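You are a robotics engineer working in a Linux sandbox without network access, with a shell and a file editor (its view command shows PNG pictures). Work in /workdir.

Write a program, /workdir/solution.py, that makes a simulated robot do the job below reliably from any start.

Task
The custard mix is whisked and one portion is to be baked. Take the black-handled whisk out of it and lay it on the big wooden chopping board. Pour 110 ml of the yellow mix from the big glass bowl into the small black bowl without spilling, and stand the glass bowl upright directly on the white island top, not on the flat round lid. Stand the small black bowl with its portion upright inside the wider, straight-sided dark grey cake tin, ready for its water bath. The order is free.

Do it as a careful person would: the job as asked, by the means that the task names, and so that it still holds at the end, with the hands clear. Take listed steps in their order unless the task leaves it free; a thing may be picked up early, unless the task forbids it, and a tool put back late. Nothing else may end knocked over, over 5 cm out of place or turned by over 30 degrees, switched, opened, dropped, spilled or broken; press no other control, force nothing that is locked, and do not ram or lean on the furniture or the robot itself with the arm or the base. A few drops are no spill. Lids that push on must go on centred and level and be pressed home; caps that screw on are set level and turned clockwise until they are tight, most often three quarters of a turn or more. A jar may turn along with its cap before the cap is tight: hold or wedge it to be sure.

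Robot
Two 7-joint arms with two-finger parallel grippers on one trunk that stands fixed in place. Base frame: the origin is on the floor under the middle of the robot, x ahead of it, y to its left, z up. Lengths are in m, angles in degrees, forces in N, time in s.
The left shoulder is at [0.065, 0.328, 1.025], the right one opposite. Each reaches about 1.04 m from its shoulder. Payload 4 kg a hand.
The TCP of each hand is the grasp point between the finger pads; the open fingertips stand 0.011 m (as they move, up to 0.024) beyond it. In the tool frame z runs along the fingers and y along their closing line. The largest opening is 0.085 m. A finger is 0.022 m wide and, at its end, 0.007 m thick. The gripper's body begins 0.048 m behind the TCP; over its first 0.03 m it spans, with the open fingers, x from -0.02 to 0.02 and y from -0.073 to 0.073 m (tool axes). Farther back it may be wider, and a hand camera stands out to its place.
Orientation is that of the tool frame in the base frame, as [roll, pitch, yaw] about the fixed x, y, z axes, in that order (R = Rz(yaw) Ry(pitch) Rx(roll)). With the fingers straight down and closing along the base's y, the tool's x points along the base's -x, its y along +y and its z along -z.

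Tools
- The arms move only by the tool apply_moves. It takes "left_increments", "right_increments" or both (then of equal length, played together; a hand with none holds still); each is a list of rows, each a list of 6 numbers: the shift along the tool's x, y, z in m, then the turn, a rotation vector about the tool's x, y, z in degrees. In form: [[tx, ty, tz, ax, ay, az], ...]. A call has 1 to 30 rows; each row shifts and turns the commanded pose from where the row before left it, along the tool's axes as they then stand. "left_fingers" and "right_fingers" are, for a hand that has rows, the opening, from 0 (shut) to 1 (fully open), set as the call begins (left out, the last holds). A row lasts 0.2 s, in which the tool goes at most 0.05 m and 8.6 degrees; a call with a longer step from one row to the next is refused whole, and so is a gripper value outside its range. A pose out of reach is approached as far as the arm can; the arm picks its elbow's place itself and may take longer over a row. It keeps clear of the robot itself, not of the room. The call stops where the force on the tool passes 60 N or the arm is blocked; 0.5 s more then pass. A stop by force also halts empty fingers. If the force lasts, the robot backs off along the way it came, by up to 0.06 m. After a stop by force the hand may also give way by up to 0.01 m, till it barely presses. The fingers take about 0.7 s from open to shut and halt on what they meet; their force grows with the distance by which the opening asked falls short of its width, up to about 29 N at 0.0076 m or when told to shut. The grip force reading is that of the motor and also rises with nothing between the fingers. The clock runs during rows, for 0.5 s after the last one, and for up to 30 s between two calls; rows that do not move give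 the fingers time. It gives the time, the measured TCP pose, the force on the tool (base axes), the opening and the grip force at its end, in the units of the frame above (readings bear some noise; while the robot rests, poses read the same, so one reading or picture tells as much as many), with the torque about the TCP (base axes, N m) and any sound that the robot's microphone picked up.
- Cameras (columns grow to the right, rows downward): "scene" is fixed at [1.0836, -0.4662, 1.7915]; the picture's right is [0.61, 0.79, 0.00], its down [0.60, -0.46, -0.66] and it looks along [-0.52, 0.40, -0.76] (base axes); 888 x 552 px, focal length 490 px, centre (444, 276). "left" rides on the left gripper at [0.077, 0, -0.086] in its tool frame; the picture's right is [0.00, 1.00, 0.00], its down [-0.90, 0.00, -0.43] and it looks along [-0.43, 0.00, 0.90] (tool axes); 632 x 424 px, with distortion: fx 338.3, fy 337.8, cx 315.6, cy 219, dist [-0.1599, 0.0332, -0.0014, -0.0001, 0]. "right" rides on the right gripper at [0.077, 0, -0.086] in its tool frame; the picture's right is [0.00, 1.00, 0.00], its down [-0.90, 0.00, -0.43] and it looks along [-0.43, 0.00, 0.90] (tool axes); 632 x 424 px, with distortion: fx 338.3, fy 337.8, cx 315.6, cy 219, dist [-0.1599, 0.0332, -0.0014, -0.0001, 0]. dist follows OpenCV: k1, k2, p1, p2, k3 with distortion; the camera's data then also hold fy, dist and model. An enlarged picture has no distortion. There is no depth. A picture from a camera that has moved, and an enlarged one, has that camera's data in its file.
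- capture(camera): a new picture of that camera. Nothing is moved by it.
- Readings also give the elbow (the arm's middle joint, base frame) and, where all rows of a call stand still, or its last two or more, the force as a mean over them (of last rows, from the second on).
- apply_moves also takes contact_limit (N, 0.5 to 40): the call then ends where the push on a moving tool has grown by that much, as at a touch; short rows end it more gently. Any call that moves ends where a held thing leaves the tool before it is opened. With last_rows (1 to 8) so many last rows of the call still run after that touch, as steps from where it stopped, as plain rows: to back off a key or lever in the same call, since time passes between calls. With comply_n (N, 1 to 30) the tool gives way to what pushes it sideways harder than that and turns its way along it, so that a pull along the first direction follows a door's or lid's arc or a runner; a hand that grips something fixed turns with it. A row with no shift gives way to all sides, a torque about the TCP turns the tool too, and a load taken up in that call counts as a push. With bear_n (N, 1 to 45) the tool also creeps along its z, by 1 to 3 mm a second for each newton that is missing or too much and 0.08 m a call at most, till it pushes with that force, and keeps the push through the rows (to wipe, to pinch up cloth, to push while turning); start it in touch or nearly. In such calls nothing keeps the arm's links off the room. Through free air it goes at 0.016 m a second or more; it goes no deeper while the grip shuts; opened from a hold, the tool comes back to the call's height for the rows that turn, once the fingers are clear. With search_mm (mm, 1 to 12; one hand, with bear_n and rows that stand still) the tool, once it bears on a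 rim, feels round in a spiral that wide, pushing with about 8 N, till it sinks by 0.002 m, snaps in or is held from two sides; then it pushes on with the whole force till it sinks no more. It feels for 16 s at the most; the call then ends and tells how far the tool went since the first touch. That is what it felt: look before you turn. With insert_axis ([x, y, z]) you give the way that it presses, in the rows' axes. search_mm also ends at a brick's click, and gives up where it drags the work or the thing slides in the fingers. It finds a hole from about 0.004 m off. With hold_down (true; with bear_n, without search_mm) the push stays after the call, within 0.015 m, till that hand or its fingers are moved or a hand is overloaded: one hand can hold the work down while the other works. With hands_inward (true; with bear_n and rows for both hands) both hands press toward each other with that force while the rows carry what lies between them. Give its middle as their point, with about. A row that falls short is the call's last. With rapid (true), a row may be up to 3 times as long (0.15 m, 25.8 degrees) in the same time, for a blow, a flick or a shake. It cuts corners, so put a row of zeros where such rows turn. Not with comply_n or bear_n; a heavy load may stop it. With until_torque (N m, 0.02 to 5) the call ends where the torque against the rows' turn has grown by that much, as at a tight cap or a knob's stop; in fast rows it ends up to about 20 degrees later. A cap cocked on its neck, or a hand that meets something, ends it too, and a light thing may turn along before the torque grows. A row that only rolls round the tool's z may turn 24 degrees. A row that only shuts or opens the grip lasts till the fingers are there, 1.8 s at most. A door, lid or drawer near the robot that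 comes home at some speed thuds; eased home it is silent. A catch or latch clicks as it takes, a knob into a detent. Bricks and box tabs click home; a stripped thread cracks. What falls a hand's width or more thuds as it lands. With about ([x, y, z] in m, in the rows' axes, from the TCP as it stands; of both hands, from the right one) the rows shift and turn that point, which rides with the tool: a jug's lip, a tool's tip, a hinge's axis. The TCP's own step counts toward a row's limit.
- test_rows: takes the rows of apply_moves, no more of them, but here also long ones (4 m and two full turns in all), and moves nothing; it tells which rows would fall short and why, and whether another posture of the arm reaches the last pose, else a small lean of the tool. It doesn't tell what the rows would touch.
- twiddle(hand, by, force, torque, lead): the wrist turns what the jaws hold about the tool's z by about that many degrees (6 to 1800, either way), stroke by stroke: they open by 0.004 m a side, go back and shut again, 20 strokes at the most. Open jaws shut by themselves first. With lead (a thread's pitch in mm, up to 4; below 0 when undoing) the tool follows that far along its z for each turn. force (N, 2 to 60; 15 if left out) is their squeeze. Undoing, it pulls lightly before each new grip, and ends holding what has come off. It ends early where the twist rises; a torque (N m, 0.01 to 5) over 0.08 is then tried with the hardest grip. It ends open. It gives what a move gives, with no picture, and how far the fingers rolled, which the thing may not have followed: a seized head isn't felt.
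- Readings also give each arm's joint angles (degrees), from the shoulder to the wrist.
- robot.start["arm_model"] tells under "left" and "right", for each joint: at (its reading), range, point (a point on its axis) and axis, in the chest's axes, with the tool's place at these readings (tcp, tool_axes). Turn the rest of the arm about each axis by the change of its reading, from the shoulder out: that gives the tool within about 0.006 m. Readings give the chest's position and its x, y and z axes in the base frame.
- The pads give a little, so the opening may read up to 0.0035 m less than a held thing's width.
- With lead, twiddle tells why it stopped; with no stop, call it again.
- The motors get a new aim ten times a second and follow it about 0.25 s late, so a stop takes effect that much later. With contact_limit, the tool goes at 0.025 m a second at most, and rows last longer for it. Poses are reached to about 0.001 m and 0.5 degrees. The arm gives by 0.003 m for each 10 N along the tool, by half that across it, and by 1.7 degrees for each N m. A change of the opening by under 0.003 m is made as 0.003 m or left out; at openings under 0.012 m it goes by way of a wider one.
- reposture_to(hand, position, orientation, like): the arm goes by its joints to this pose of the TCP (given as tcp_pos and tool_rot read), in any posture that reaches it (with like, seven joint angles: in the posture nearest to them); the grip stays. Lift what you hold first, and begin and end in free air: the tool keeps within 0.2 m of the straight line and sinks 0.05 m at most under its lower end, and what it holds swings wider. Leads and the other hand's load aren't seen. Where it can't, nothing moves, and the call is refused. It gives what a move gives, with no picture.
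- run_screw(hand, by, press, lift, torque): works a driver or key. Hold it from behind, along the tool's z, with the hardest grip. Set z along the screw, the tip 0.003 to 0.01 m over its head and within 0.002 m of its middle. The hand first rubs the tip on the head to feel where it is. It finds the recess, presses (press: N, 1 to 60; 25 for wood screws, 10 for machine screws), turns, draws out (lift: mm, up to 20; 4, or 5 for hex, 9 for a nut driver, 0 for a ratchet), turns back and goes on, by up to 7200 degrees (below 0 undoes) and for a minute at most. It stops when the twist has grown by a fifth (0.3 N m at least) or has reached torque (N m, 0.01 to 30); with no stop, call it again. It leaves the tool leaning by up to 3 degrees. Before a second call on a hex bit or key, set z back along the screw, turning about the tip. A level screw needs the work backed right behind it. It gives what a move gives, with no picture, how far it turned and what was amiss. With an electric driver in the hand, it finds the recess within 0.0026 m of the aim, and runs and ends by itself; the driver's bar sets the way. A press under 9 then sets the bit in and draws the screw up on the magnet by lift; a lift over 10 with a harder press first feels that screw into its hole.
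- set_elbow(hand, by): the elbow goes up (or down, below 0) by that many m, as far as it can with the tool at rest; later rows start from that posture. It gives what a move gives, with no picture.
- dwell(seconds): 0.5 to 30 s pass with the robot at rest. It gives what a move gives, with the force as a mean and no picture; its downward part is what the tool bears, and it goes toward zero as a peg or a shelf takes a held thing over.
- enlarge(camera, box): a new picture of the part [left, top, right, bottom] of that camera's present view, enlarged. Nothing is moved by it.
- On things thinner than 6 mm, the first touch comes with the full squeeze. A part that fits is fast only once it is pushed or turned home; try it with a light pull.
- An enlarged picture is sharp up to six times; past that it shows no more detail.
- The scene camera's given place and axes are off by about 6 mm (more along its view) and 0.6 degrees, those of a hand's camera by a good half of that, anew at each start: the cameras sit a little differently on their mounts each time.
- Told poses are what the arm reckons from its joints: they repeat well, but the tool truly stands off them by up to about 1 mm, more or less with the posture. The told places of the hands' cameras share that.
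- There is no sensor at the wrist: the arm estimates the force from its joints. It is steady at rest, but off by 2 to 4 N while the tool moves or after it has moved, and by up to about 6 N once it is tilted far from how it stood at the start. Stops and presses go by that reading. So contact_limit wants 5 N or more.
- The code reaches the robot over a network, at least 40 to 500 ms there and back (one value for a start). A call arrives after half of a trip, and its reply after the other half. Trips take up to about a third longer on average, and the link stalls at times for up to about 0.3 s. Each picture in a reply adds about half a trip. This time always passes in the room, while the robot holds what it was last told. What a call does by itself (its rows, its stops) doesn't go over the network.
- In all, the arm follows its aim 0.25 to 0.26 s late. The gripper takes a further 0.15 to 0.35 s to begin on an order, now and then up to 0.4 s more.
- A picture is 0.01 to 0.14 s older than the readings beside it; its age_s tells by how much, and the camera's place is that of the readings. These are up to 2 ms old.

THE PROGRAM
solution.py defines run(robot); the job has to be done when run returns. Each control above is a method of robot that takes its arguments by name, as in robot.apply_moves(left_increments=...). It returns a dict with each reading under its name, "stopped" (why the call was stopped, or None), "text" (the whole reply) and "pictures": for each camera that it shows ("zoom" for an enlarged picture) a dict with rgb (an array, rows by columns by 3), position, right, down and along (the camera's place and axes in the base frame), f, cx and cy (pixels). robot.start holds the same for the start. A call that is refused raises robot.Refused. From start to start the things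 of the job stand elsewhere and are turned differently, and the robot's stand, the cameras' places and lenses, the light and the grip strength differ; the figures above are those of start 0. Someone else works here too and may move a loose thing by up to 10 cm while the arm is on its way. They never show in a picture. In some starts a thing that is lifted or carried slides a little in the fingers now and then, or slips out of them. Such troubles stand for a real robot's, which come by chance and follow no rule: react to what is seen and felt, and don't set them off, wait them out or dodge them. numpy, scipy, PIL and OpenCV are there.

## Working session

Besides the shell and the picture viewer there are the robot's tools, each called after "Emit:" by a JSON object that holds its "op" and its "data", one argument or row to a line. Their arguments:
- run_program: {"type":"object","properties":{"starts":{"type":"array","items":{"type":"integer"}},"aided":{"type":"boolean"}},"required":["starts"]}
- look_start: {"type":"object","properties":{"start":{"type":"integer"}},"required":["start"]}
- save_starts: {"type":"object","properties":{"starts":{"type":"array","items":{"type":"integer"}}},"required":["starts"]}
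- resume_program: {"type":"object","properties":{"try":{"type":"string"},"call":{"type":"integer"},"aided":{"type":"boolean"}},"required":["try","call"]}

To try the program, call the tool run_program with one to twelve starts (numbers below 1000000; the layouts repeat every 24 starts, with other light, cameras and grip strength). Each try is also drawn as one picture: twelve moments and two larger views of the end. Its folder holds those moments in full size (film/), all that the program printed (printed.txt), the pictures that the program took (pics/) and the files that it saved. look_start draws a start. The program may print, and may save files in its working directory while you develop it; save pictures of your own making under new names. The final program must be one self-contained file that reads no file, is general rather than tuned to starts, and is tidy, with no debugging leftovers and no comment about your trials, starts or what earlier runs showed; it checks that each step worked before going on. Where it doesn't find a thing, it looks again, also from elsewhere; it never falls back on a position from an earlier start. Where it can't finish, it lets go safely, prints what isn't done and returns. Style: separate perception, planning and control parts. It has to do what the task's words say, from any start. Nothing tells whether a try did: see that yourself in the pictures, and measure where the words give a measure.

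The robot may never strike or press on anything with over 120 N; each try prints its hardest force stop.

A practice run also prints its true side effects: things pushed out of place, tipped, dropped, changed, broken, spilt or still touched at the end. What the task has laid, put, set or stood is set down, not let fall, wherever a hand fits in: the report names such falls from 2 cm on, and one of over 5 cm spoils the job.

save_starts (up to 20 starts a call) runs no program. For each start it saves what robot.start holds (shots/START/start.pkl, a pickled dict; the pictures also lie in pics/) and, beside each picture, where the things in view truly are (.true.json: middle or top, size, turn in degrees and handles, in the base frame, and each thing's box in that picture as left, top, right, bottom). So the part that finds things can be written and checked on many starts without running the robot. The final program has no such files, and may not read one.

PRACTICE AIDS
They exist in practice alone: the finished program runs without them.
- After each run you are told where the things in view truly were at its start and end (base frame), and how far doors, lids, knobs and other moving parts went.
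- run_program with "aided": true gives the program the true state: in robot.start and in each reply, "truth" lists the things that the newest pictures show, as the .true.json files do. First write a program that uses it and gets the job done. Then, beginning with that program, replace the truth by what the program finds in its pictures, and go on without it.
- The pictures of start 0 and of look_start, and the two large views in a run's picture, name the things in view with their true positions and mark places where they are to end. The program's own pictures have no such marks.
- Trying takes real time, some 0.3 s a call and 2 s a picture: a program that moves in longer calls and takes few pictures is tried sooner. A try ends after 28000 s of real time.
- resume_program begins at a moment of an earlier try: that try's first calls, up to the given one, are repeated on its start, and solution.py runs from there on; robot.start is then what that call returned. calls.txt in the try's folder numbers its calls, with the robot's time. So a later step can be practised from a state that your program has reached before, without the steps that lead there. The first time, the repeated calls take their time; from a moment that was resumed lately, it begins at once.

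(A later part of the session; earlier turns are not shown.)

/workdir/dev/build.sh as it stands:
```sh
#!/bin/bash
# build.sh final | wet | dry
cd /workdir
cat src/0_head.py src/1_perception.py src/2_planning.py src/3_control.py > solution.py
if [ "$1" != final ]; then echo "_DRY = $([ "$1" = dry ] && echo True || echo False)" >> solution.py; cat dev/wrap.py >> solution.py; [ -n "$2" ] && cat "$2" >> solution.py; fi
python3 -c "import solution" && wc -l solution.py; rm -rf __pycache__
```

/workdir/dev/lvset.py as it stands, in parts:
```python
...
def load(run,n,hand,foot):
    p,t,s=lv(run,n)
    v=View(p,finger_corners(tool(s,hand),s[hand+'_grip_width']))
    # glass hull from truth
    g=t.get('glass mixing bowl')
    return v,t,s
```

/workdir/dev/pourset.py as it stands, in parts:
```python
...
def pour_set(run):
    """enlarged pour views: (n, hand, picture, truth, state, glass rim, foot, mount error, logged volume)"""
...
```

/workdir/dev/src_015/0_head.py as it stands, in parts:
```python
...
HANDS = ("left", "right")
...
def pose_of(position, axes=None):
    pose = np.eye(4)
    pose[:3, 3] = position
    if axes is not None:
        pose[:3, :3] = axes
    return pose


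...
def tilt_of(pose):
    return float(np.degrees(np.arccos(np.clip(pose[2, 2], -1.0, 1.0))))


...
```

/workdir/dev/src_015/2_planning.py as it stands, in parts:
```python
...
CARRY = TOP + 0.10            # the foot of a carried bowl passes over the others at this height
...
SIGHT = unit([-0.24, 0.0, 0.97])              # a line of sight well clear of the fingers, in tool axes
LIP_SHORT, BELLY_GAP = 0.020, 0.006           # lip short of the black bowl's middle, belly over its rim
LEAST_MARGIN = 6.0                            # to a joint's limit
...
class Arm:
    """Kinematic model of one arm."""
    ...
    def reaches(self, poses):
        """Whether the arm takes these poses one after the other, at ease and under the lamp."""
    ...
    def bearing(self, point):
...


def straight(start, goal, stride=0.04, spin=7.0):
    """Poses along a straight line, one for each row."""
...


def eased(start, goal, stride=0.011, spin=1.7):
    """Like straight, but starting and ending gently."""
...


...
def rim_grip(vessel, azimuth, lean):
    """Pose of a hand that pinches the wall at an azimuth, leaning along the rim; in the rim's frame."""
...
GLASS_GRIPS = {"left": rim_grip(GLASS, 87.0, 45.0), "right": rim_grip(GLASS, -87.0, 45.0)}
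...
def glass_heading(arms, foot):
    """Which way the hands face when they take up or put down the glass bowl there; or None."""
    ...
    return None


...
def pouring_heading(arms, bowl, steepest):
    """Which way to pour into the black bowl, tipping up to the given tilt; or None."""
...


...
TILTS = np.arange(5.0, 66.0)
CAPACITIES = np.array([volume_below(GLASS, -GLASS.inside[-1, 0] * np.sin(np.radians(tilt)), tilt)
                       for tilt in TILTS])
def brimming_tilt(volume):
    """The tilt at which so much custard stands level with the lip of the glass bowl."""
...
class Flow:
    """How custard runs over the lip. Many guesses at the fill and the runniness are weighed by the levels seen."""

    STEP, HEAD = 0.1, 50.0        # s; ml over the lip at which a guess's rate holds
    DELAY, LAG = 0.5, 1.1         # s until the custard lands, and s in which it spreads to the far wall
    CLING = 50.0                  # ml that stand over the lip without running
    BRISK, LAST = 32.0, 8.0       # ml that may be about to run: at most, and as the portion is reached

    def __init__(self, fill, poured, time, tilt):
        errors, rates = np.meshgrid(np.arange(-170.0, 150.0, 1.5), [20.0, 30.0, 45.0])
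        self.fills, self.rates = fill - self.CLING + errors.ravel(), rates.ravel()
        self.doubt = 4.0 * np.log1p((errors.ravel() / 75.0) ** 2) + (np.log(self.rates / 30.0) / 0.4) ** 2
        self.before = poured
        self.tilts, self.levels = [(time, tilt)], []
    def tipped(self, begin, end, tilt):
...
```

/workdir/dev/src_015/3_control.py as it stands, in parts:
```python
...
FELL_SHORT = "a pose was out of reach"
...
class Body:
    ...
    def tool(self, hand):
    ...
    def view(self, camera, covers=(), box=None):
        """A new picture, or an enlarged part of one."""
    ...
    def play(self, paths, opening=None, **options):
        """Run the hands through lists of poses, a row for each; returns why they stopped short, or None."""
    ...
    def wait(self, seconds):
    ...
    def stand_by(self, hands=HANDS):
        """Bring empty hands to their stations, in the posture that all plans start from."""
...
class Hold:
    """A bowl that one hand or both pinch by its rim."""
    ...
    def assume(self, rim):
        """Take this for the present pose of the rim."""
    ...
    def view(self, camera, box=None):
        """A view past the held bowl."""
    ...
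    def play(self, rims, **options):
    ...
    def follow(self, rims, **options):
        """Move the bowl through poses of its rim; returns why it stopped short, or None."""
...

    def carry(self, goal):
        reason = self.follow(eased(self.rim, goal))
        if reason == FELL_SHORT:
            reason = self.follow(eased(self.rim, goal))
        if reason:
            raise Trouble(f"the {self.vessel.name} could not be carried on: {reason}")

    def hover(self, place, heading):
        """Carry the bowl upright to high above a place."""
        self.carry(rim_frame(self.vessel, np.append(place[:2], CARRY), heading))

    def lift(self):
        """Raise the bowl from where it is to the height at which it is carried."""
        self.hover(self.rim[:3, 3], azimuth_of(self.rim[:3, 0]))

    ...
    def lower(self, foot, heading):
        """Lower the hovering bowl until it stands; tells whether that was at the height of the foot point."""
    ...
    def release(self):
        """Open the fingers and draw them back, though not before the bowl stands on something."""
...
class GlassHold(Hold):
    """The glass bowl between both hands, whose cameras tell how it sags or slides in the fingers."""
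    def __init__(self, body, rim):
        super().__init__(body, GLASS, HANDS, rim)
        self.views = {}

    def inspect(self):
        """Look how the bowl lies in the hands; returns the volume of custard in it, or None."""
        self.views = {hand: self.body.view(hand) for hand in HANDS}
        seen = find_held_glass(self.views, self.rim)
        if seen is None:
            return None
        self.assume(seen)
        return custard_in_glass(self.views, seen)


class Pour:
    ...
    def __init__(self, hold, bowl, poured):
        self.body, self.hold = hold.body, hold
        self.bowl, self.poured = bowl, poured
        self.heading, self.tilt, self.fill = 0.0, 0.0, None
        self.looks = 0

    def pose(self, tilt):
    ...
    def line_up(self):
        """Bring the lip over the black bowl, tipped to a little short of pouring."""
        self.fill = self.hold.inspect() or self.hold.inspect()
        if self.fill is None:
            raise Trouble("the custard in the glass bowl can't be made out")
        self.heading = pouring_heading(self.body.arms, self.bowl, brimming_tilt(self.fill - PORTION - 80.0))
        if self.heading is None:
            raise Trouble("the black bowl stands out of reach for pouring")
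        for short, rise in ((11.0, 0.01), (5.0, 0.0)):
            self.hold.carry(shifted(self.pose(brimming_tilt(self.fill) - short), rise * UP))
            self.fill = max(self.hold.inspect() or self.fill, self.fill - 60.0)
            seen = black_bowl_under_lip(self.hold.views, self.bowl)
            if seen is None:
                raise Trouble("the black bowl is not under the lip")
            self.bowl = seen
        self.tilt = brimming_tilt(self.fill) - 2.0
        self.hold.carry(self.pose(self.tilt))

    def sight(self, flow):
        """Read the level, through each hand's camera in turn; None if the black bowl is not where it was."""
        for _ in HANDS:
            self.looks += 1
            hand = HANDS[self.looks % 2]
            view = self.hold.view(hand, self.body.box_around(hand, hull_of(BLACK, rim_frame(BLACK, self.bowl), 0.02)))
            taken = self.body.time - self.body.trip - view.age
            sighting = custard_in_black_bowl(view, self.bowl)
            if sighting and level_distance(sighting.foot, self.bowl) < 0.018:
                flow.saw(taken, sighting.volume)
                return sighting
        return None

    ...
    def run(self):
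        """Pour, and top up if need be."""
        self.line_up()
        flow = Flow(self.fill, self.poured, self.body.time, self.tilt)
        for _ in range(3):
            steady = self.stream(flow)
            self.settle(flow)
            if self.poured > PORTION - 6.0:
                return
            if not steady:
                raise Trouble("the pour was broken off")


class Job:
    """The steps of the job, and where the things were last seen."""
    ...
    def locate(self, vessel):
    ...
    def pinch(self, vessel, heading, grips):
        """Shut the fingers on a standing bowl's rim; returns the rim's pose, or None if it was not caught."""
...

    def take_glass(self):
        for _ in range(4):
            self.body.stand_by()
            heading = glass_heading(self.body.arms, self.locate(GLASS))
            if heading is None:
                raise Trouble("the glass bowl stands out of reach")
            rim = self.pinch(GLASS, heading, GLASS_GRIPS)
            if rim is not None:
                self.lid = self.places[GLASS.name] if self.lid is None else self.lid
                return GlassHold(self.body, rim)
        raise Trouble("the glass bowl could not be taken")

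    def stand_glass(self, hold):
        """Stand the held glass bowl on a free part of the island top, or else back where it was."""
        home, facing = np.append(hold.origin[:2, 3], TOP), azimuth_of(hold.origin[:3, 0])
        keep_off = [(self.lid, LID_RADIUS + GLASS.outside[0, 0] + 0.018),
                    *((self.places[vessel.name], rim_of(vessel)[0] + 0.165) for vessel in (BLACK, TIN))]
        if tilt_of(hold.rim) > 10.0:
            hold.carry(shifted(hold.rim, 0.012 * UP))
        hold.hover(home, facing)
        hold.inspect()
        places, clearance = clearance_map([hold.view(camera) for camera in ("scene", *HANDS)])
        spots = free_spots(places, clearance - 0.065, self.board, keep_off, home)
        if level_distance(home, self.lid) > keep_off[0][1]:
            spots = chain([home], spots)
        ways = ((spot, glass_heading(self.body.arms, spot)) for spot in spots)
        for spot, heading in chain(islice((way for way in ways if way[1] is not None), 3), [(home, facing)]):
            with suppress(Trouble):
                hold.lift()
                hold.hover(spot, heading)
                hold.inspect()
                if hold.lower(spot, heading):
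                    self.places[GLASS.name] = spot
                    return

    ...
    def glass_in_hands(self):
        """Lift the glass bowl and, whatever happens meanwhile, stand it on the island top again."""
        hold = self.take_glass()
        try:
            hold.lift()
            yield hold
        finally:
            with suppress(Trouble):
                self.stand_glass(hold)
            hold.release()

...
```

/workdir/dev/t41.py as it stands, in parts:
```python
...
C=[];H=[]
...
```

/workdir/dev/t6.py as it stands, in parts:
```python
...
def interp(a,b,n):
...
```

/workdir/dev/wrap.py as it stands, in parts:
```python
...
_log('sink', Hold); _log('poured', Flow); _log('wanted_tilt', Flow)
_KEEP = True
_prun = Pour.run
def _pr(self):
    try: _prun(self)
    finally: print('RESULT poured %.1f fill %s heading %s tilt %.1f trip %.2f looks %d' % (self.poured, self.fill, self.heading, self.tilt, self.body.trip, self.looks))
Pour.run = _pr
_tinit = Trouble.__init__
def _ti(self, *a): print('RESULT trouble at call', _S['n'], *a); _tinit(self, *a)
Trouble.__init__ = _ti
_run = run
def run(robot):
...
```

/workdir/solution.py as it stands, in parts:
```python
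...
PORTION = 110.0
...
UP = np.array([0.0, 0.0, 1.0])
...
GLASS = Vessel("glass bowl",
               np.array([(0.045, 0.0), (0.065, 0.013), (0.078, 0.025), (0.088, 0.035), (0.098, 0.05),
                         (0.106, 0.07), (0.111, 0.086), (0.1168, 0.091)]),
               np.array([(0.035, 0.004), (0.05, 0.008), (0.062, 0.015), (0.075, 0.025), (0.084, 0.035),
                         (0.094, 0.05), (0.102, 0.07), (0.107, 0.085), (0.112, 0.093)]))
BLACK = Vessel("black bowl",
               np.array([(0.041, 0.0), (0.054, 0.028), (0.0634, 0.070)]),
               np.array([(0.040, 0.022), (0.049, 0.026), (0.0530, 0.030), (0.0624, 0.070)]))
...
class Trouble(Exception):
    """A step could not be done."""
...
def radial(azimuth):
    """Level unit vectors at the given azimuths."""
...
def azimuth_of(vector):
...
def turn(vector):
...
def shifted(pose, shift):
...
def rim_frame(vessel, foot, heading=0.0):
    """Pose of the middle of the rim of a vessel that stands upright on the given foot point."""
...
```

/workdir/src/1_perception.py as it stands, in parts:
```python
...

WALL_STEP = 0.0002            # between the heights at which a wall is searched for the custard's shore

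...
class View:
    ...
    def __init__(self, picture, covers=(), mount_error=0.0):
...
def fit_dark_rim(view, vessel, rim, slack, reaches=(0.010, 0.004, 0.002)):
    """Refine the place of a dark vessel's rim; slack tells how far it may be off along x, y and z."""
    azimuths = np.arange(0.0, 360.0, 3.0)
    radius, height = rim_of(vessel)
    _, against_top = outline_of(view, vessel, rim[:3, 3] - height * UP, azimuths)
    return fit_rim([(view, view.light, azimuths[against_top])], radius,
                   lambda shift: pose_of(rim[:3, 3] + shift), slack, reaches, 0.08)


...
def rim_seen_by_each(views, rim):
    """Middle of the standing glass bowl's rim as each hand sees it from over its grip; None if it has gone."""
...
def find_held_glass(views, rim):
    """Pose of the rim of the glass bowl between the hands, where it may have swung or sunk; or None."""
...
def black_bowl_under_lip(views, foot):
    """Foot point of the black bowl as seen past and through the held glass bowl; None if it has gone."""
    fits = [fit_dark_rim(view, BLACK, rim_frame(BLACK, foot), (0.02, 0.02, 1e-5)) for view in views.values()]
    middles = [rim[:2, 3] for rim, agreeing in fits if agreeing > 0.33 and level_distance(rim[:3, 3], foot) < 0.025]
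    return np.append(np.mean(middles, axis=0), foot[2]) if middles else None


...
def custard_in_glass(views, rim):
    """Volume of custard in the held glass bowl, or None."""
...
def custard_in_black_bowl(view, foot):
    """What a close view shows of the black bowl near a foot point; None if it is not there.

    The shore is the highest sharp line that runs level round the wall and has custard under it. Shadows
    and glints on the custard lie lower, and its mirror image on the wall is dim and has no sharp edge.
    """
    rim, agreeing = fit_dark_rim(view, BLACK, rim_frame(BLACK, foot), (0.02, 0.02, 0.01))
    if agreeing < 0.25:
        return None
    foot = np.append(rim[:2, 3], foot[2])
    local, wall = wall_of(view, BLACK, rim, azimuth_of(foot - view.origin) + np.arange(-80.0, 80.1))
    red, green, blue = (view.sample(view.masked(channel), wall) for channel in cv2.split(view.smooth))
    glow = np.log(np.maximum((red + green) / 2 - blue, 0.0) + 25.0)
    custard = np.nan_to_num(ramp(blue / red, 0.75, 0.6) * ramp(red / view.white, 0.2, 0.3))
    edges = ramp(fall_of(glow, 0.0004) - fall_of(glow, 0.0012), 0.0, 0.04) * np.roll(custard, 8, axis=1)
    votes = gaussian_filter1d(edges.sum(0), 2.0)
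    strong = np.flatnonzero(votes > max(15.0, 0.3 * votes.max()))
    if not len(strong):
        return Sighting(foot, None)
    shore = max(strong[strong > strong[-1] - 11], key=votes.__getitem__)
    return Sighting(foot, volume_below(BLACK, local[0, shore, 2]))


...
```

```bash
cd /workdir; cat dev/psim.py | head -70; cat > dev/t48.py <<'EOF'
import sys;sys.argv+=['x','y'];exec(open('dev/t41.py').read())
for k in range(12):
    V,R,guess,true=C[k];mids=rim_seen_by_each(V,pose_of(guess))
    mid=np.mean(list(mids.values()),0);mid[2]=guess[2];errs={h:R[h].T@(mid-mids[h]) for h in HANDS}
    F=[]
    for V,T,nominal,g in H[k][:3]:
        for h in HANDS: V[h].origin=V[h].o0+T[h][:3,:3]@errs[h]
        r=find_held_glass(V,nominal);F.append(custard_in_glass(V,r))
    grip=np.linalg.inv(r)@T['left']
    D=pour_set(f'015_start{k}');D=[d for d in D if d['n']<108]
    d=D[-3];tl=tilt_of(tool(d['s'],'left')@np.linalg.inv(grip));vol=[x['vol'] for x in D[-2:] if x['vol']]
    cap=np.interp(tl,TILTS,CAPACITIES)
    print(k,np.round(F),'tilt',round(tl,1),d['t']['glass mixing bowl']['tilt'],'vol',np.mean(vol).round(),'cling',round(F[2]-np.mean(vol)-cap),round(F[1]-np.mean(vol)-cap),round(F[0]-np.mean(vol)-cap),'secs',round(D[-2]['s']['time_s']-D[0]['s']['time_s']))
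print(dict(zip(TILTS[10:40:3],CAPACITIES[10:40:3].round())))
EOF
python3 dev/t48.py; grep -h -B2 "black_bowl_under_lip" runs/015_start*/log.txt | grep fit_dark | awk '{print $(NF-1)}' | tr -d ')' | sort | head -8 | tr '\n' ' '
```

```text
import sys,time
for f in('0_head','1_perception','2_planning','3_control'): exec(open(f'src/{f}.py').read())
class World:
    def __init__(s,rng,fill,err,rate,expo,trip,lag,before):
        s.rng,s.fill,s.rate,s.expo,s.trip,s.lag=rng,fill+err+before,rate,expo,trip,lag
        s.t=0;s.gone=s.shown=before;s.hist=[(0,before)];s.tl=[(0,brimming_tilt(fill)-2)];s.state={'time_s':0};s.peak=0;s.flowing=0;s.q=0
    def adv(s,d):
        for _ in range(int(round(d/.02))):
            s.t+=.02;tilt=np.interp(s.t,*np.transpose(s.tl));E=max(0,s.fill-s.gone-np.interp(tilt,TILTS,CAPACITIES));q=s.rate*(E/50)**s.expo
            s.gone+=.02*q;s.peak=max(s.peak,q);s.flowing+=.02*(q>.05);s.shown+=(s.gone-s.shown)*.02/s.lag;s.hist.append((s.t,s.shown))
    @property
    def time(s): return s.t
    def wait(s,d): s.adv(d+s.trip)
class P(Pour):
    def __init__(s,w,fill): s.body=w;s.fill=fill;s.tilt=w.tl[0][1];s.poured=w.gone;s.looks=0;s.bias=w.rng.normal(0,1.5,2)
    def line_up(s): pass
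    def sight(s,flow):
        w=s.body;w.adv(w.trip/2);s.looks+=1;v=np.interp(w.t-.5-.07,*np.transpose(w.hist));taken=w.t-.07;w.adv(w.trip+.2)
        vol=None if v<w.rng.uniform(22,32) or w.rng.random()<.05 else v-.33*max(0,60-v)+s.bias[s.looks%2]+w.rng.normal(0,3)
        flow.saw(taken,vol)
        if V: print('%5.1f tilt %.2f true %5.1f seen %s'%(w.t,s.tilt,w.gone,vol and round(vol)),np.round(flow.poured(w.t),1))
        return Sighting(None,vol)
    def tip(s,flow,tilt,rows):
        w=s.body;w.adv(w.trip/2);w.tl+=[(w.t+.25,s.tilt),(w.t+.25+.2*rows,tilt+w.rng.normal(0,.04))];w.adv(.2*rows+.5);s.tilt=tilt;r=w.t-.25;flow.tipped(r-.2*rows,r,tilt);w.adv(w.trip/2)
V=len(sys.argv)>2;before=float(sys.argv[1])
R=[]
for k in ([int(sys.argv[2])] if V else range(50)):
    rng=np.random.default_rng(k);a=(rng.uniform(450,720),rng.normal(-50,45),32*np.exp(rng.normal(0,.35)),rng.uniform(1.0,1.6),rng.uniform(.05,.65),rng.uniform(.8,1.6),before)
    w=World(rng,*a);p=P(w,a[0])
    try: p.run();m=''
    except Trouble as e: m=str(e)
    w.adv(2);R.append((w.gone,w.t,w.flowing,w.peak))
    if abs(w.gone-110)>5 or m or V: print(k,np.round(a,2),'-> %.1f told %.1f t %.1f peak %.0f'%(w.gone,p.poured,w.t,w.peak),m)
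print(np.mean(R,0),np.std(R,0))
0 [520. 521. 517.] tilt 33.4 34 vol 58.0 cling 94 98 97 secs 18
1 [507. 486. 479.] tilt 35.9 36 vol 110.0 cling 73 81 101 secs 26
2 [506. 469. 480.] tilt 35.2 36 vol 117.0 cling 49 38 75 secs 23
3 [619. 594. 586.] tilt 32.5 33 vol 122.0 cling 72 81 105 secs 27
4 [664. 632. 621.] tilt 31.1 31 vol 114.0 cling 69 80 112 secs 24
5 [646. 623. 604.] tilt 31.6 31 vol 116.0 cling 69 88 111 secs 26
6 [637. 636. 609.] tilt 32.3 31 vol 118.0 cling 93 120 122 secs 23
7 [674. 613. 644.] tilt 31.1 31 vol 116.0 cling 92 61 122 secs 28
8 [728. 689. 673.] tilt 30.5 30 vol 112.0 cling 102 118 158 secs 16
9 [527. 509. 519.] tilt 34.9 35 vol 122.0 cling 74 64 82 secs 27
10 [649. 650. 622.] tilt 31.4 32 vol 114.0 cling 82 110 109 secs 25
11 [602. 546. 549.] tilt 32.9 33 vol 115.0 cling 57 54 110 secs 22
{np.float64(15.0): np.float64(1177.0), np.float64(18.0): np.float64(1010.0), np.float64(21.0): np.float64(856.0), np.float64(24.0): np.float64(715.0), np.float64(27.0): np.float64(587.0), np.float64(30.0): np.float64(474.0), np.float64(33.0): np.float64(376.0), np.float64(36.0): np.float64(293.0), np.float64(39.0): np.float64(225.0), np.float64(42.0): np.float64(168.0)}
0.329 0.345 0.357 0.369 0.386 0.395 0.419 0.419 
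```

```bash
cd /workdir; python3 - <<'EOF'
p='src/1_perception.py';s=open(p).read()
def rep(a,b):
    global s
    assert s.count(a)==1,(a,s.count(a));s=s.replace(a,b)
rep('''WALL_STEP = 0.0002            # between''','''EDGE_INSET = 0.0012           # the blurred edge of a dark rim is seen this far inside it
WALL_STEP = 0.0002            # between''')
rep("view.light, azimuths[against_top])], radius,\n","view.light, azimuths[against_top])], radius - EDGE_INSET,\n")
rep("if agreeing > 0.33 and level_distance","if agreeing > 0.24 and level_distance")
rep('''(0.02, 0.02, 0.01))
    if agreeing < 0.25:''','''(0.02, 0.02, 0.001))
    if agreeing < 0.15:''')
open(p,'w').write(s)
p='src/2_planning.py';s=open(p).read()
rep("LIP_SHORT, BELLY_GAP = 0.020, 0.006 ","LIP_SHORT, BELLY_GAP = 0.021, 0.010 ")
rep("CLING = 50.0 ","CLING = 65.0 ")
open(p,'w').write(s)
p='src/3_control.py';s=open(p).read()
rep('''    def carry(self, goal):
        reason = self.follow(eased(self.rim, goal))
''','''    def carry(self, goal, stride=0.011):
        reason = self.follow(eased(self.rim, goal, stride))
''')
rep('''        if reason == FELL_SHORT:
            reason = self.follow(eased(self.rim, goal))
''','''        if reason == FELL_SHORT:
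            reason = self.follow(eased(self.rim, goal, stride))
''')
rep('''    def hover(self, place, heading):
        """Carry the bowl upright to high above a place."""
        self.carry(rim_frame(self.vessel, np.append(place[:2], CARRY), heading))
''','''    def hover(self, place, heading, stride=0.011):
        """Carry the bowl upright to high above a place."""
        self.carry(rim_frame(self.vessel, np.append(place[:2], CARRY), heading), stride)
''')
rep("self.hover(self.rim[:3, 3], azimuth_of(self.rim[:3, 0]))","self.hover(self.rim[:3, 3], azimuth_of(self.rim[:3, 0]), 0.006)")
rep('''        super().__init__(body, GLASS, HANDS, rim)
        self.views = {}
''','''        super().__init__(body, GLASS, HANDS, rim)
        self.views, self.fill = {}, None

    @property
    def sunk(self):
        """How far the bowl has slid down in the fingers of either hand."""
        return max(grip[2, 3] - GLASS_GRIPS[hand][2, 3] for hand, grip in self.grips.items())
''')
rep('''        """Look how the bowl lies in the hands; returns the volume of custard in it, or None."""
        self.views = {hand: self.body.view(hand) for hand in HANDS}
        seen = find_held_glass(self.views, self.rim)
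        if seen is None:
            return None
        self.assume(seen)
        return custard_in_glass(self.views, seen)
''','''        """Look how the bowl lies in the hands, and how much custard is in it; in doubt it is taken for fuller."""
        self.views = {hand: self.body.view(hand) for hand in HANDS}
        seen = find_held_glass(self.views, self.rim)
        if seen is not None:
            self.assume(seen)
            fill = custard_in_glass(self.views, seen)
            if fill is not None:
                self.fill = max(fill, (self.fill or 0.0) - 60.0)
''')
rep("self.heading, self.tilt, self.fill = 0.0, 0.0, None\n        self.looks = 0","self.heading, self.tilt, self.looks = 0.0, 0.0, 0")
old=s[s.index('        self.fill = self.hold.inspect() or self.hold.inspect()'):s.index('    def sight(self, flow)')]
rep(old,'''        hold = self.hold
        if hold.fill is None:
            raise Trouble("the custard in the glass bowl can't be made out")
        self.heading = pouring_heading(self.body.arms, self.bowl, brimming_tilt(hold.fill - PORTION - 100.0))
        if self.heading is None:
            raise Trouble("the black bowl stands out of reach for pouring")
        for short, rise in ((10.0, 0.01), (4.0, 0.0)):
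            hold.carry(shifted(self.pose(brimming_tilt(hold.fill) - short), rise * UP))
            hold.inspect()
            seen = black_bowl_under_lip(hold.views, self.bowl)
            if seen is None:
                raise Trouble("the black bowl is not under the lip")
            self.bowl = seen
        self.tilt = brimming_tilt(hold.fill) - 1.0
        hold.carry(self.pose(self.tilt))

''')
rep("flow = Flow(self.fill, self.poured","flow = Flow(self.hold.fill, self.poured")
old=s[s.index('    def take_glass(self):'):s.index('    def stand_glass(self')]
rep(old,'''    def take_glass(self):
        """Lift the glass bowl; if it slides in the fingers, it is stood back and gripped anew."""
        for tries_left in range(5, -1, -1):
            self.body.stand_by()
            heading = glass_heading(self.body.arms, self.locate(GLASS))
            if heading is None:
                raise Trouble("the glass bowl stands out of reach")
            rim = self.pinch(GLASS, heading, GLASS_GRIPS)
            if rim is None:
                continue
            self.lid = self.places[GLASS.name] if self.lid is None else self.lid
            hold = GlassHold(self.body, rim)
            with suppress(Trouble):
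                hold.lift()
                hold.inspect()
                if hold.sunk < 0.012 or tries_left < 3:
                    return hold
                hold.lower(self.places[GLASS.name], heading)
            hold.release()
        raise Trouble("the glass bowl could not be taken")

''')
rep('''        try:
            hold.lift()
            yield hold''','''        try:
            yield hold''')
open(p,'w').write(s)
p='dev/wrap.py';s=open(p).read()
s=s.replace("self.poured, self.fill, self.heading","self.poured, self.hold.fill, self.heading").replace("Flow(self.fill,","Flow(self.hold.fill,")
s=s.replace("_KEEP = True\n",'''_KEEP = True
def _note(name):
    fn = getattr(Flow, name)
    def w(self, *a): print('      FLOW', name, *[None if x is None else round(float(x), 2) for x in a]); return fn(self, *a)
    setattr(Flow, name, w)
for _n in ('__init__', 'saw', 'tipped'): _note(_n)
_insp = GlassHold.inspect
def _in(self): _insp(self); print('      SUNK %.4f' % self.sunk)
GlassHold.inspect = _in
''')
open(p,'w').write(s)
EOF
cat > dev/x5.py <<'EOF'
def _dump(self):
    body = self.body; start = self.locate(BLACK); body.stand_by(['right'])
    grips = {'left': rim_grip(BLACK, 90., 25.)}
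    rim = self.pinch(BLACK, 0.5 * body.arms['left'].bearing(start), grips)
    hold = Hold(body, BLACK, grips, rim); hold.lift()
    for spot, az, h in product(([.40, .30, 1.16], [.33, .35, 1.16], [.45, .4, 1.18]), (-90, -120, -60, -150, 180, 0, 90), (0, -40, 40, -80)):
        rims = [pose_of(spot, turn(radial(az + h + 90.) * t) @ tipped(h, 0)) for t in np.arange(0, 136, 15.)]
        if body.arms['left'].reaches([r @ hold.grips['left'] for r in rims]): break
    else: print('RESULT no way'); return
    print('RESULT dump', spot, az, h)
    hold.carry(rims[0])
    hold.play([q for a, b in zip(rims, rims[1:]) for q in straight(a, b, spin=5.)]); body.wait(5.0)
    body.view('left'); hold.play([q for a, b in zip(rims[::-1], rims[-2::-1]) for q in straight(a, b, spin=8.)]); body.wait(2.0); body.view('left')
    body.stand_by = lambda *a: None
Job.check_glass = lambda self: None
Job.stand_in_tin = _dump
EOF
dev/build.sh wet dev/x5.py; python3 - <<'EOF'
import pickle
exec(open('solution.py').read())
st=pickle.load(open('shots/0/start.pkl','rb'));arm=Arm(st,'left');g=rim_grip(BLACK,90.,25.)
for spot, az, h in product(([.40, .30, 1.16], [.33, .35, 1.16], [.45, .4, 1.18]), (-90, -120, -60, -150, 180, 0, 90), (0, -40, 40, -80)):
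    rims = [pose_of(spot, turn(radial(az + h + 90.) * t) @ tipped(h, 0)) for t in np.arange(0, 136, 15.)]
    if arm.reaches([r @ g for r in rims]): print(spot,az,h,(rims[-1]@g)[:3,2:].T)
EOF
```

```text
1716 solution.py
[0.4, 0.3, 1.16] -90 0 [[0.423 0.769 0.48 ]
 [0.4   0.258 1.205]]
[0.4, 0.3, 1.16] -120 40 [[0.357 0.672 0.649]
 [0.376 0.259 1.199]]
[0.4, 0.3, 1.16] -60 0 [[-0.221  0.91   0.35 ]
 [ 0.445  0.284  1.199]]
[0.4, 0.3, 1.16] -60 -40 [[0.416 0.839 0.35 ]
 [0.424 0.259 1.199]]
[0.4, 0.3, 1.16] 90 -40 [[ 0.015 -0.64   0.769]
 [ 0.371  0.266  1.118]]
[0.33, 0.35, 1.16] -90 0 [[0.423 0.769 0.48 ]
 [0.33  0.308 1.205]]
[0.33, 0.35, 1.16] -90 40 [[-0.17   0.86   0.48 ]
 [ 0.357  0.318  1.205]]
[0.33, 0.35, 1.16] -60 -40 [[0.416 0.839 0.35 ]
 [0.354 0.309 1.199]]
[0.33, 0.35, 1.16] -150 -80 [[-0.016 -0.585  0.811]
 [ 0.358  0.4    1.183]]
[0.33, 0.35, 1.16] 180 -80 [[-0.144 -0.356  0.923]
 [ 0.391  0.359  1.161]]
[0.33, 0.35, 1.16] 0 -80 [[-0.361  0.874  0.326]
 [ 0.39   0.362  1.161]]
[0.33, 0.35, 1.16] 90 -40 [[ 0.015 -0.64   0.769]
 [ 0.301  0.316  1.118]]
[0.45, 0.4, 1.18] -90 0 [[0.423 0.769 0.48 ]
 [0.45  0.358 1.225]]
[0.45, 0.4, 1.18] -90 40 [[-0.17   0.86   0.48 ]
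 [ 0.477  0.368  1.225]]
[0.45, 0.4, 1.18] -120 40 [[0.357 0.672 0.649]
 [0.426 0.359 1.219]]
[0.45, 0.4, 1.18] -60 -40 [[0.416 0.839 0.35 ]
 [0.474 0.359 1.219]]
[0.45, 0.4, 1.18] 180 -40 [[ 0.118 -0.365  0.923]
 [ 0.491  0.446  1.181]]
[0.45, 0.4, 1.18] 90 0 [[ 0.423 -0.48   0.769]
 [ 0.45   0.355  1.138]]
[0.45, 0.4, 1.18] 90 -40 [[ 0.015 -0.64   0.769]
 [ 0.421  0.366  1.138]]
```

```bash
cd /workdir; sed -i 's/product((\[.40, .30, 1.16\], \[.33, .35, 1.16\], \[.45, .4, 1.18\]), (-90, -120, -60, -150, 180, 0, 90), (0, -40, 40, -80))/product(([.33, .35, 1.16], [.45, .4, 1.18]), (0, 180), (-80, -40))/' dev/x5.py; grep -n product dev/x5.py; dev/build.sh wet dev/x5.py
```

```text
6:    for spot, az, h in product(([.33, .35, 1.16], [.45, .4, 1.18]), (0, 180), (-80, -40)):
1716 solution.py
```

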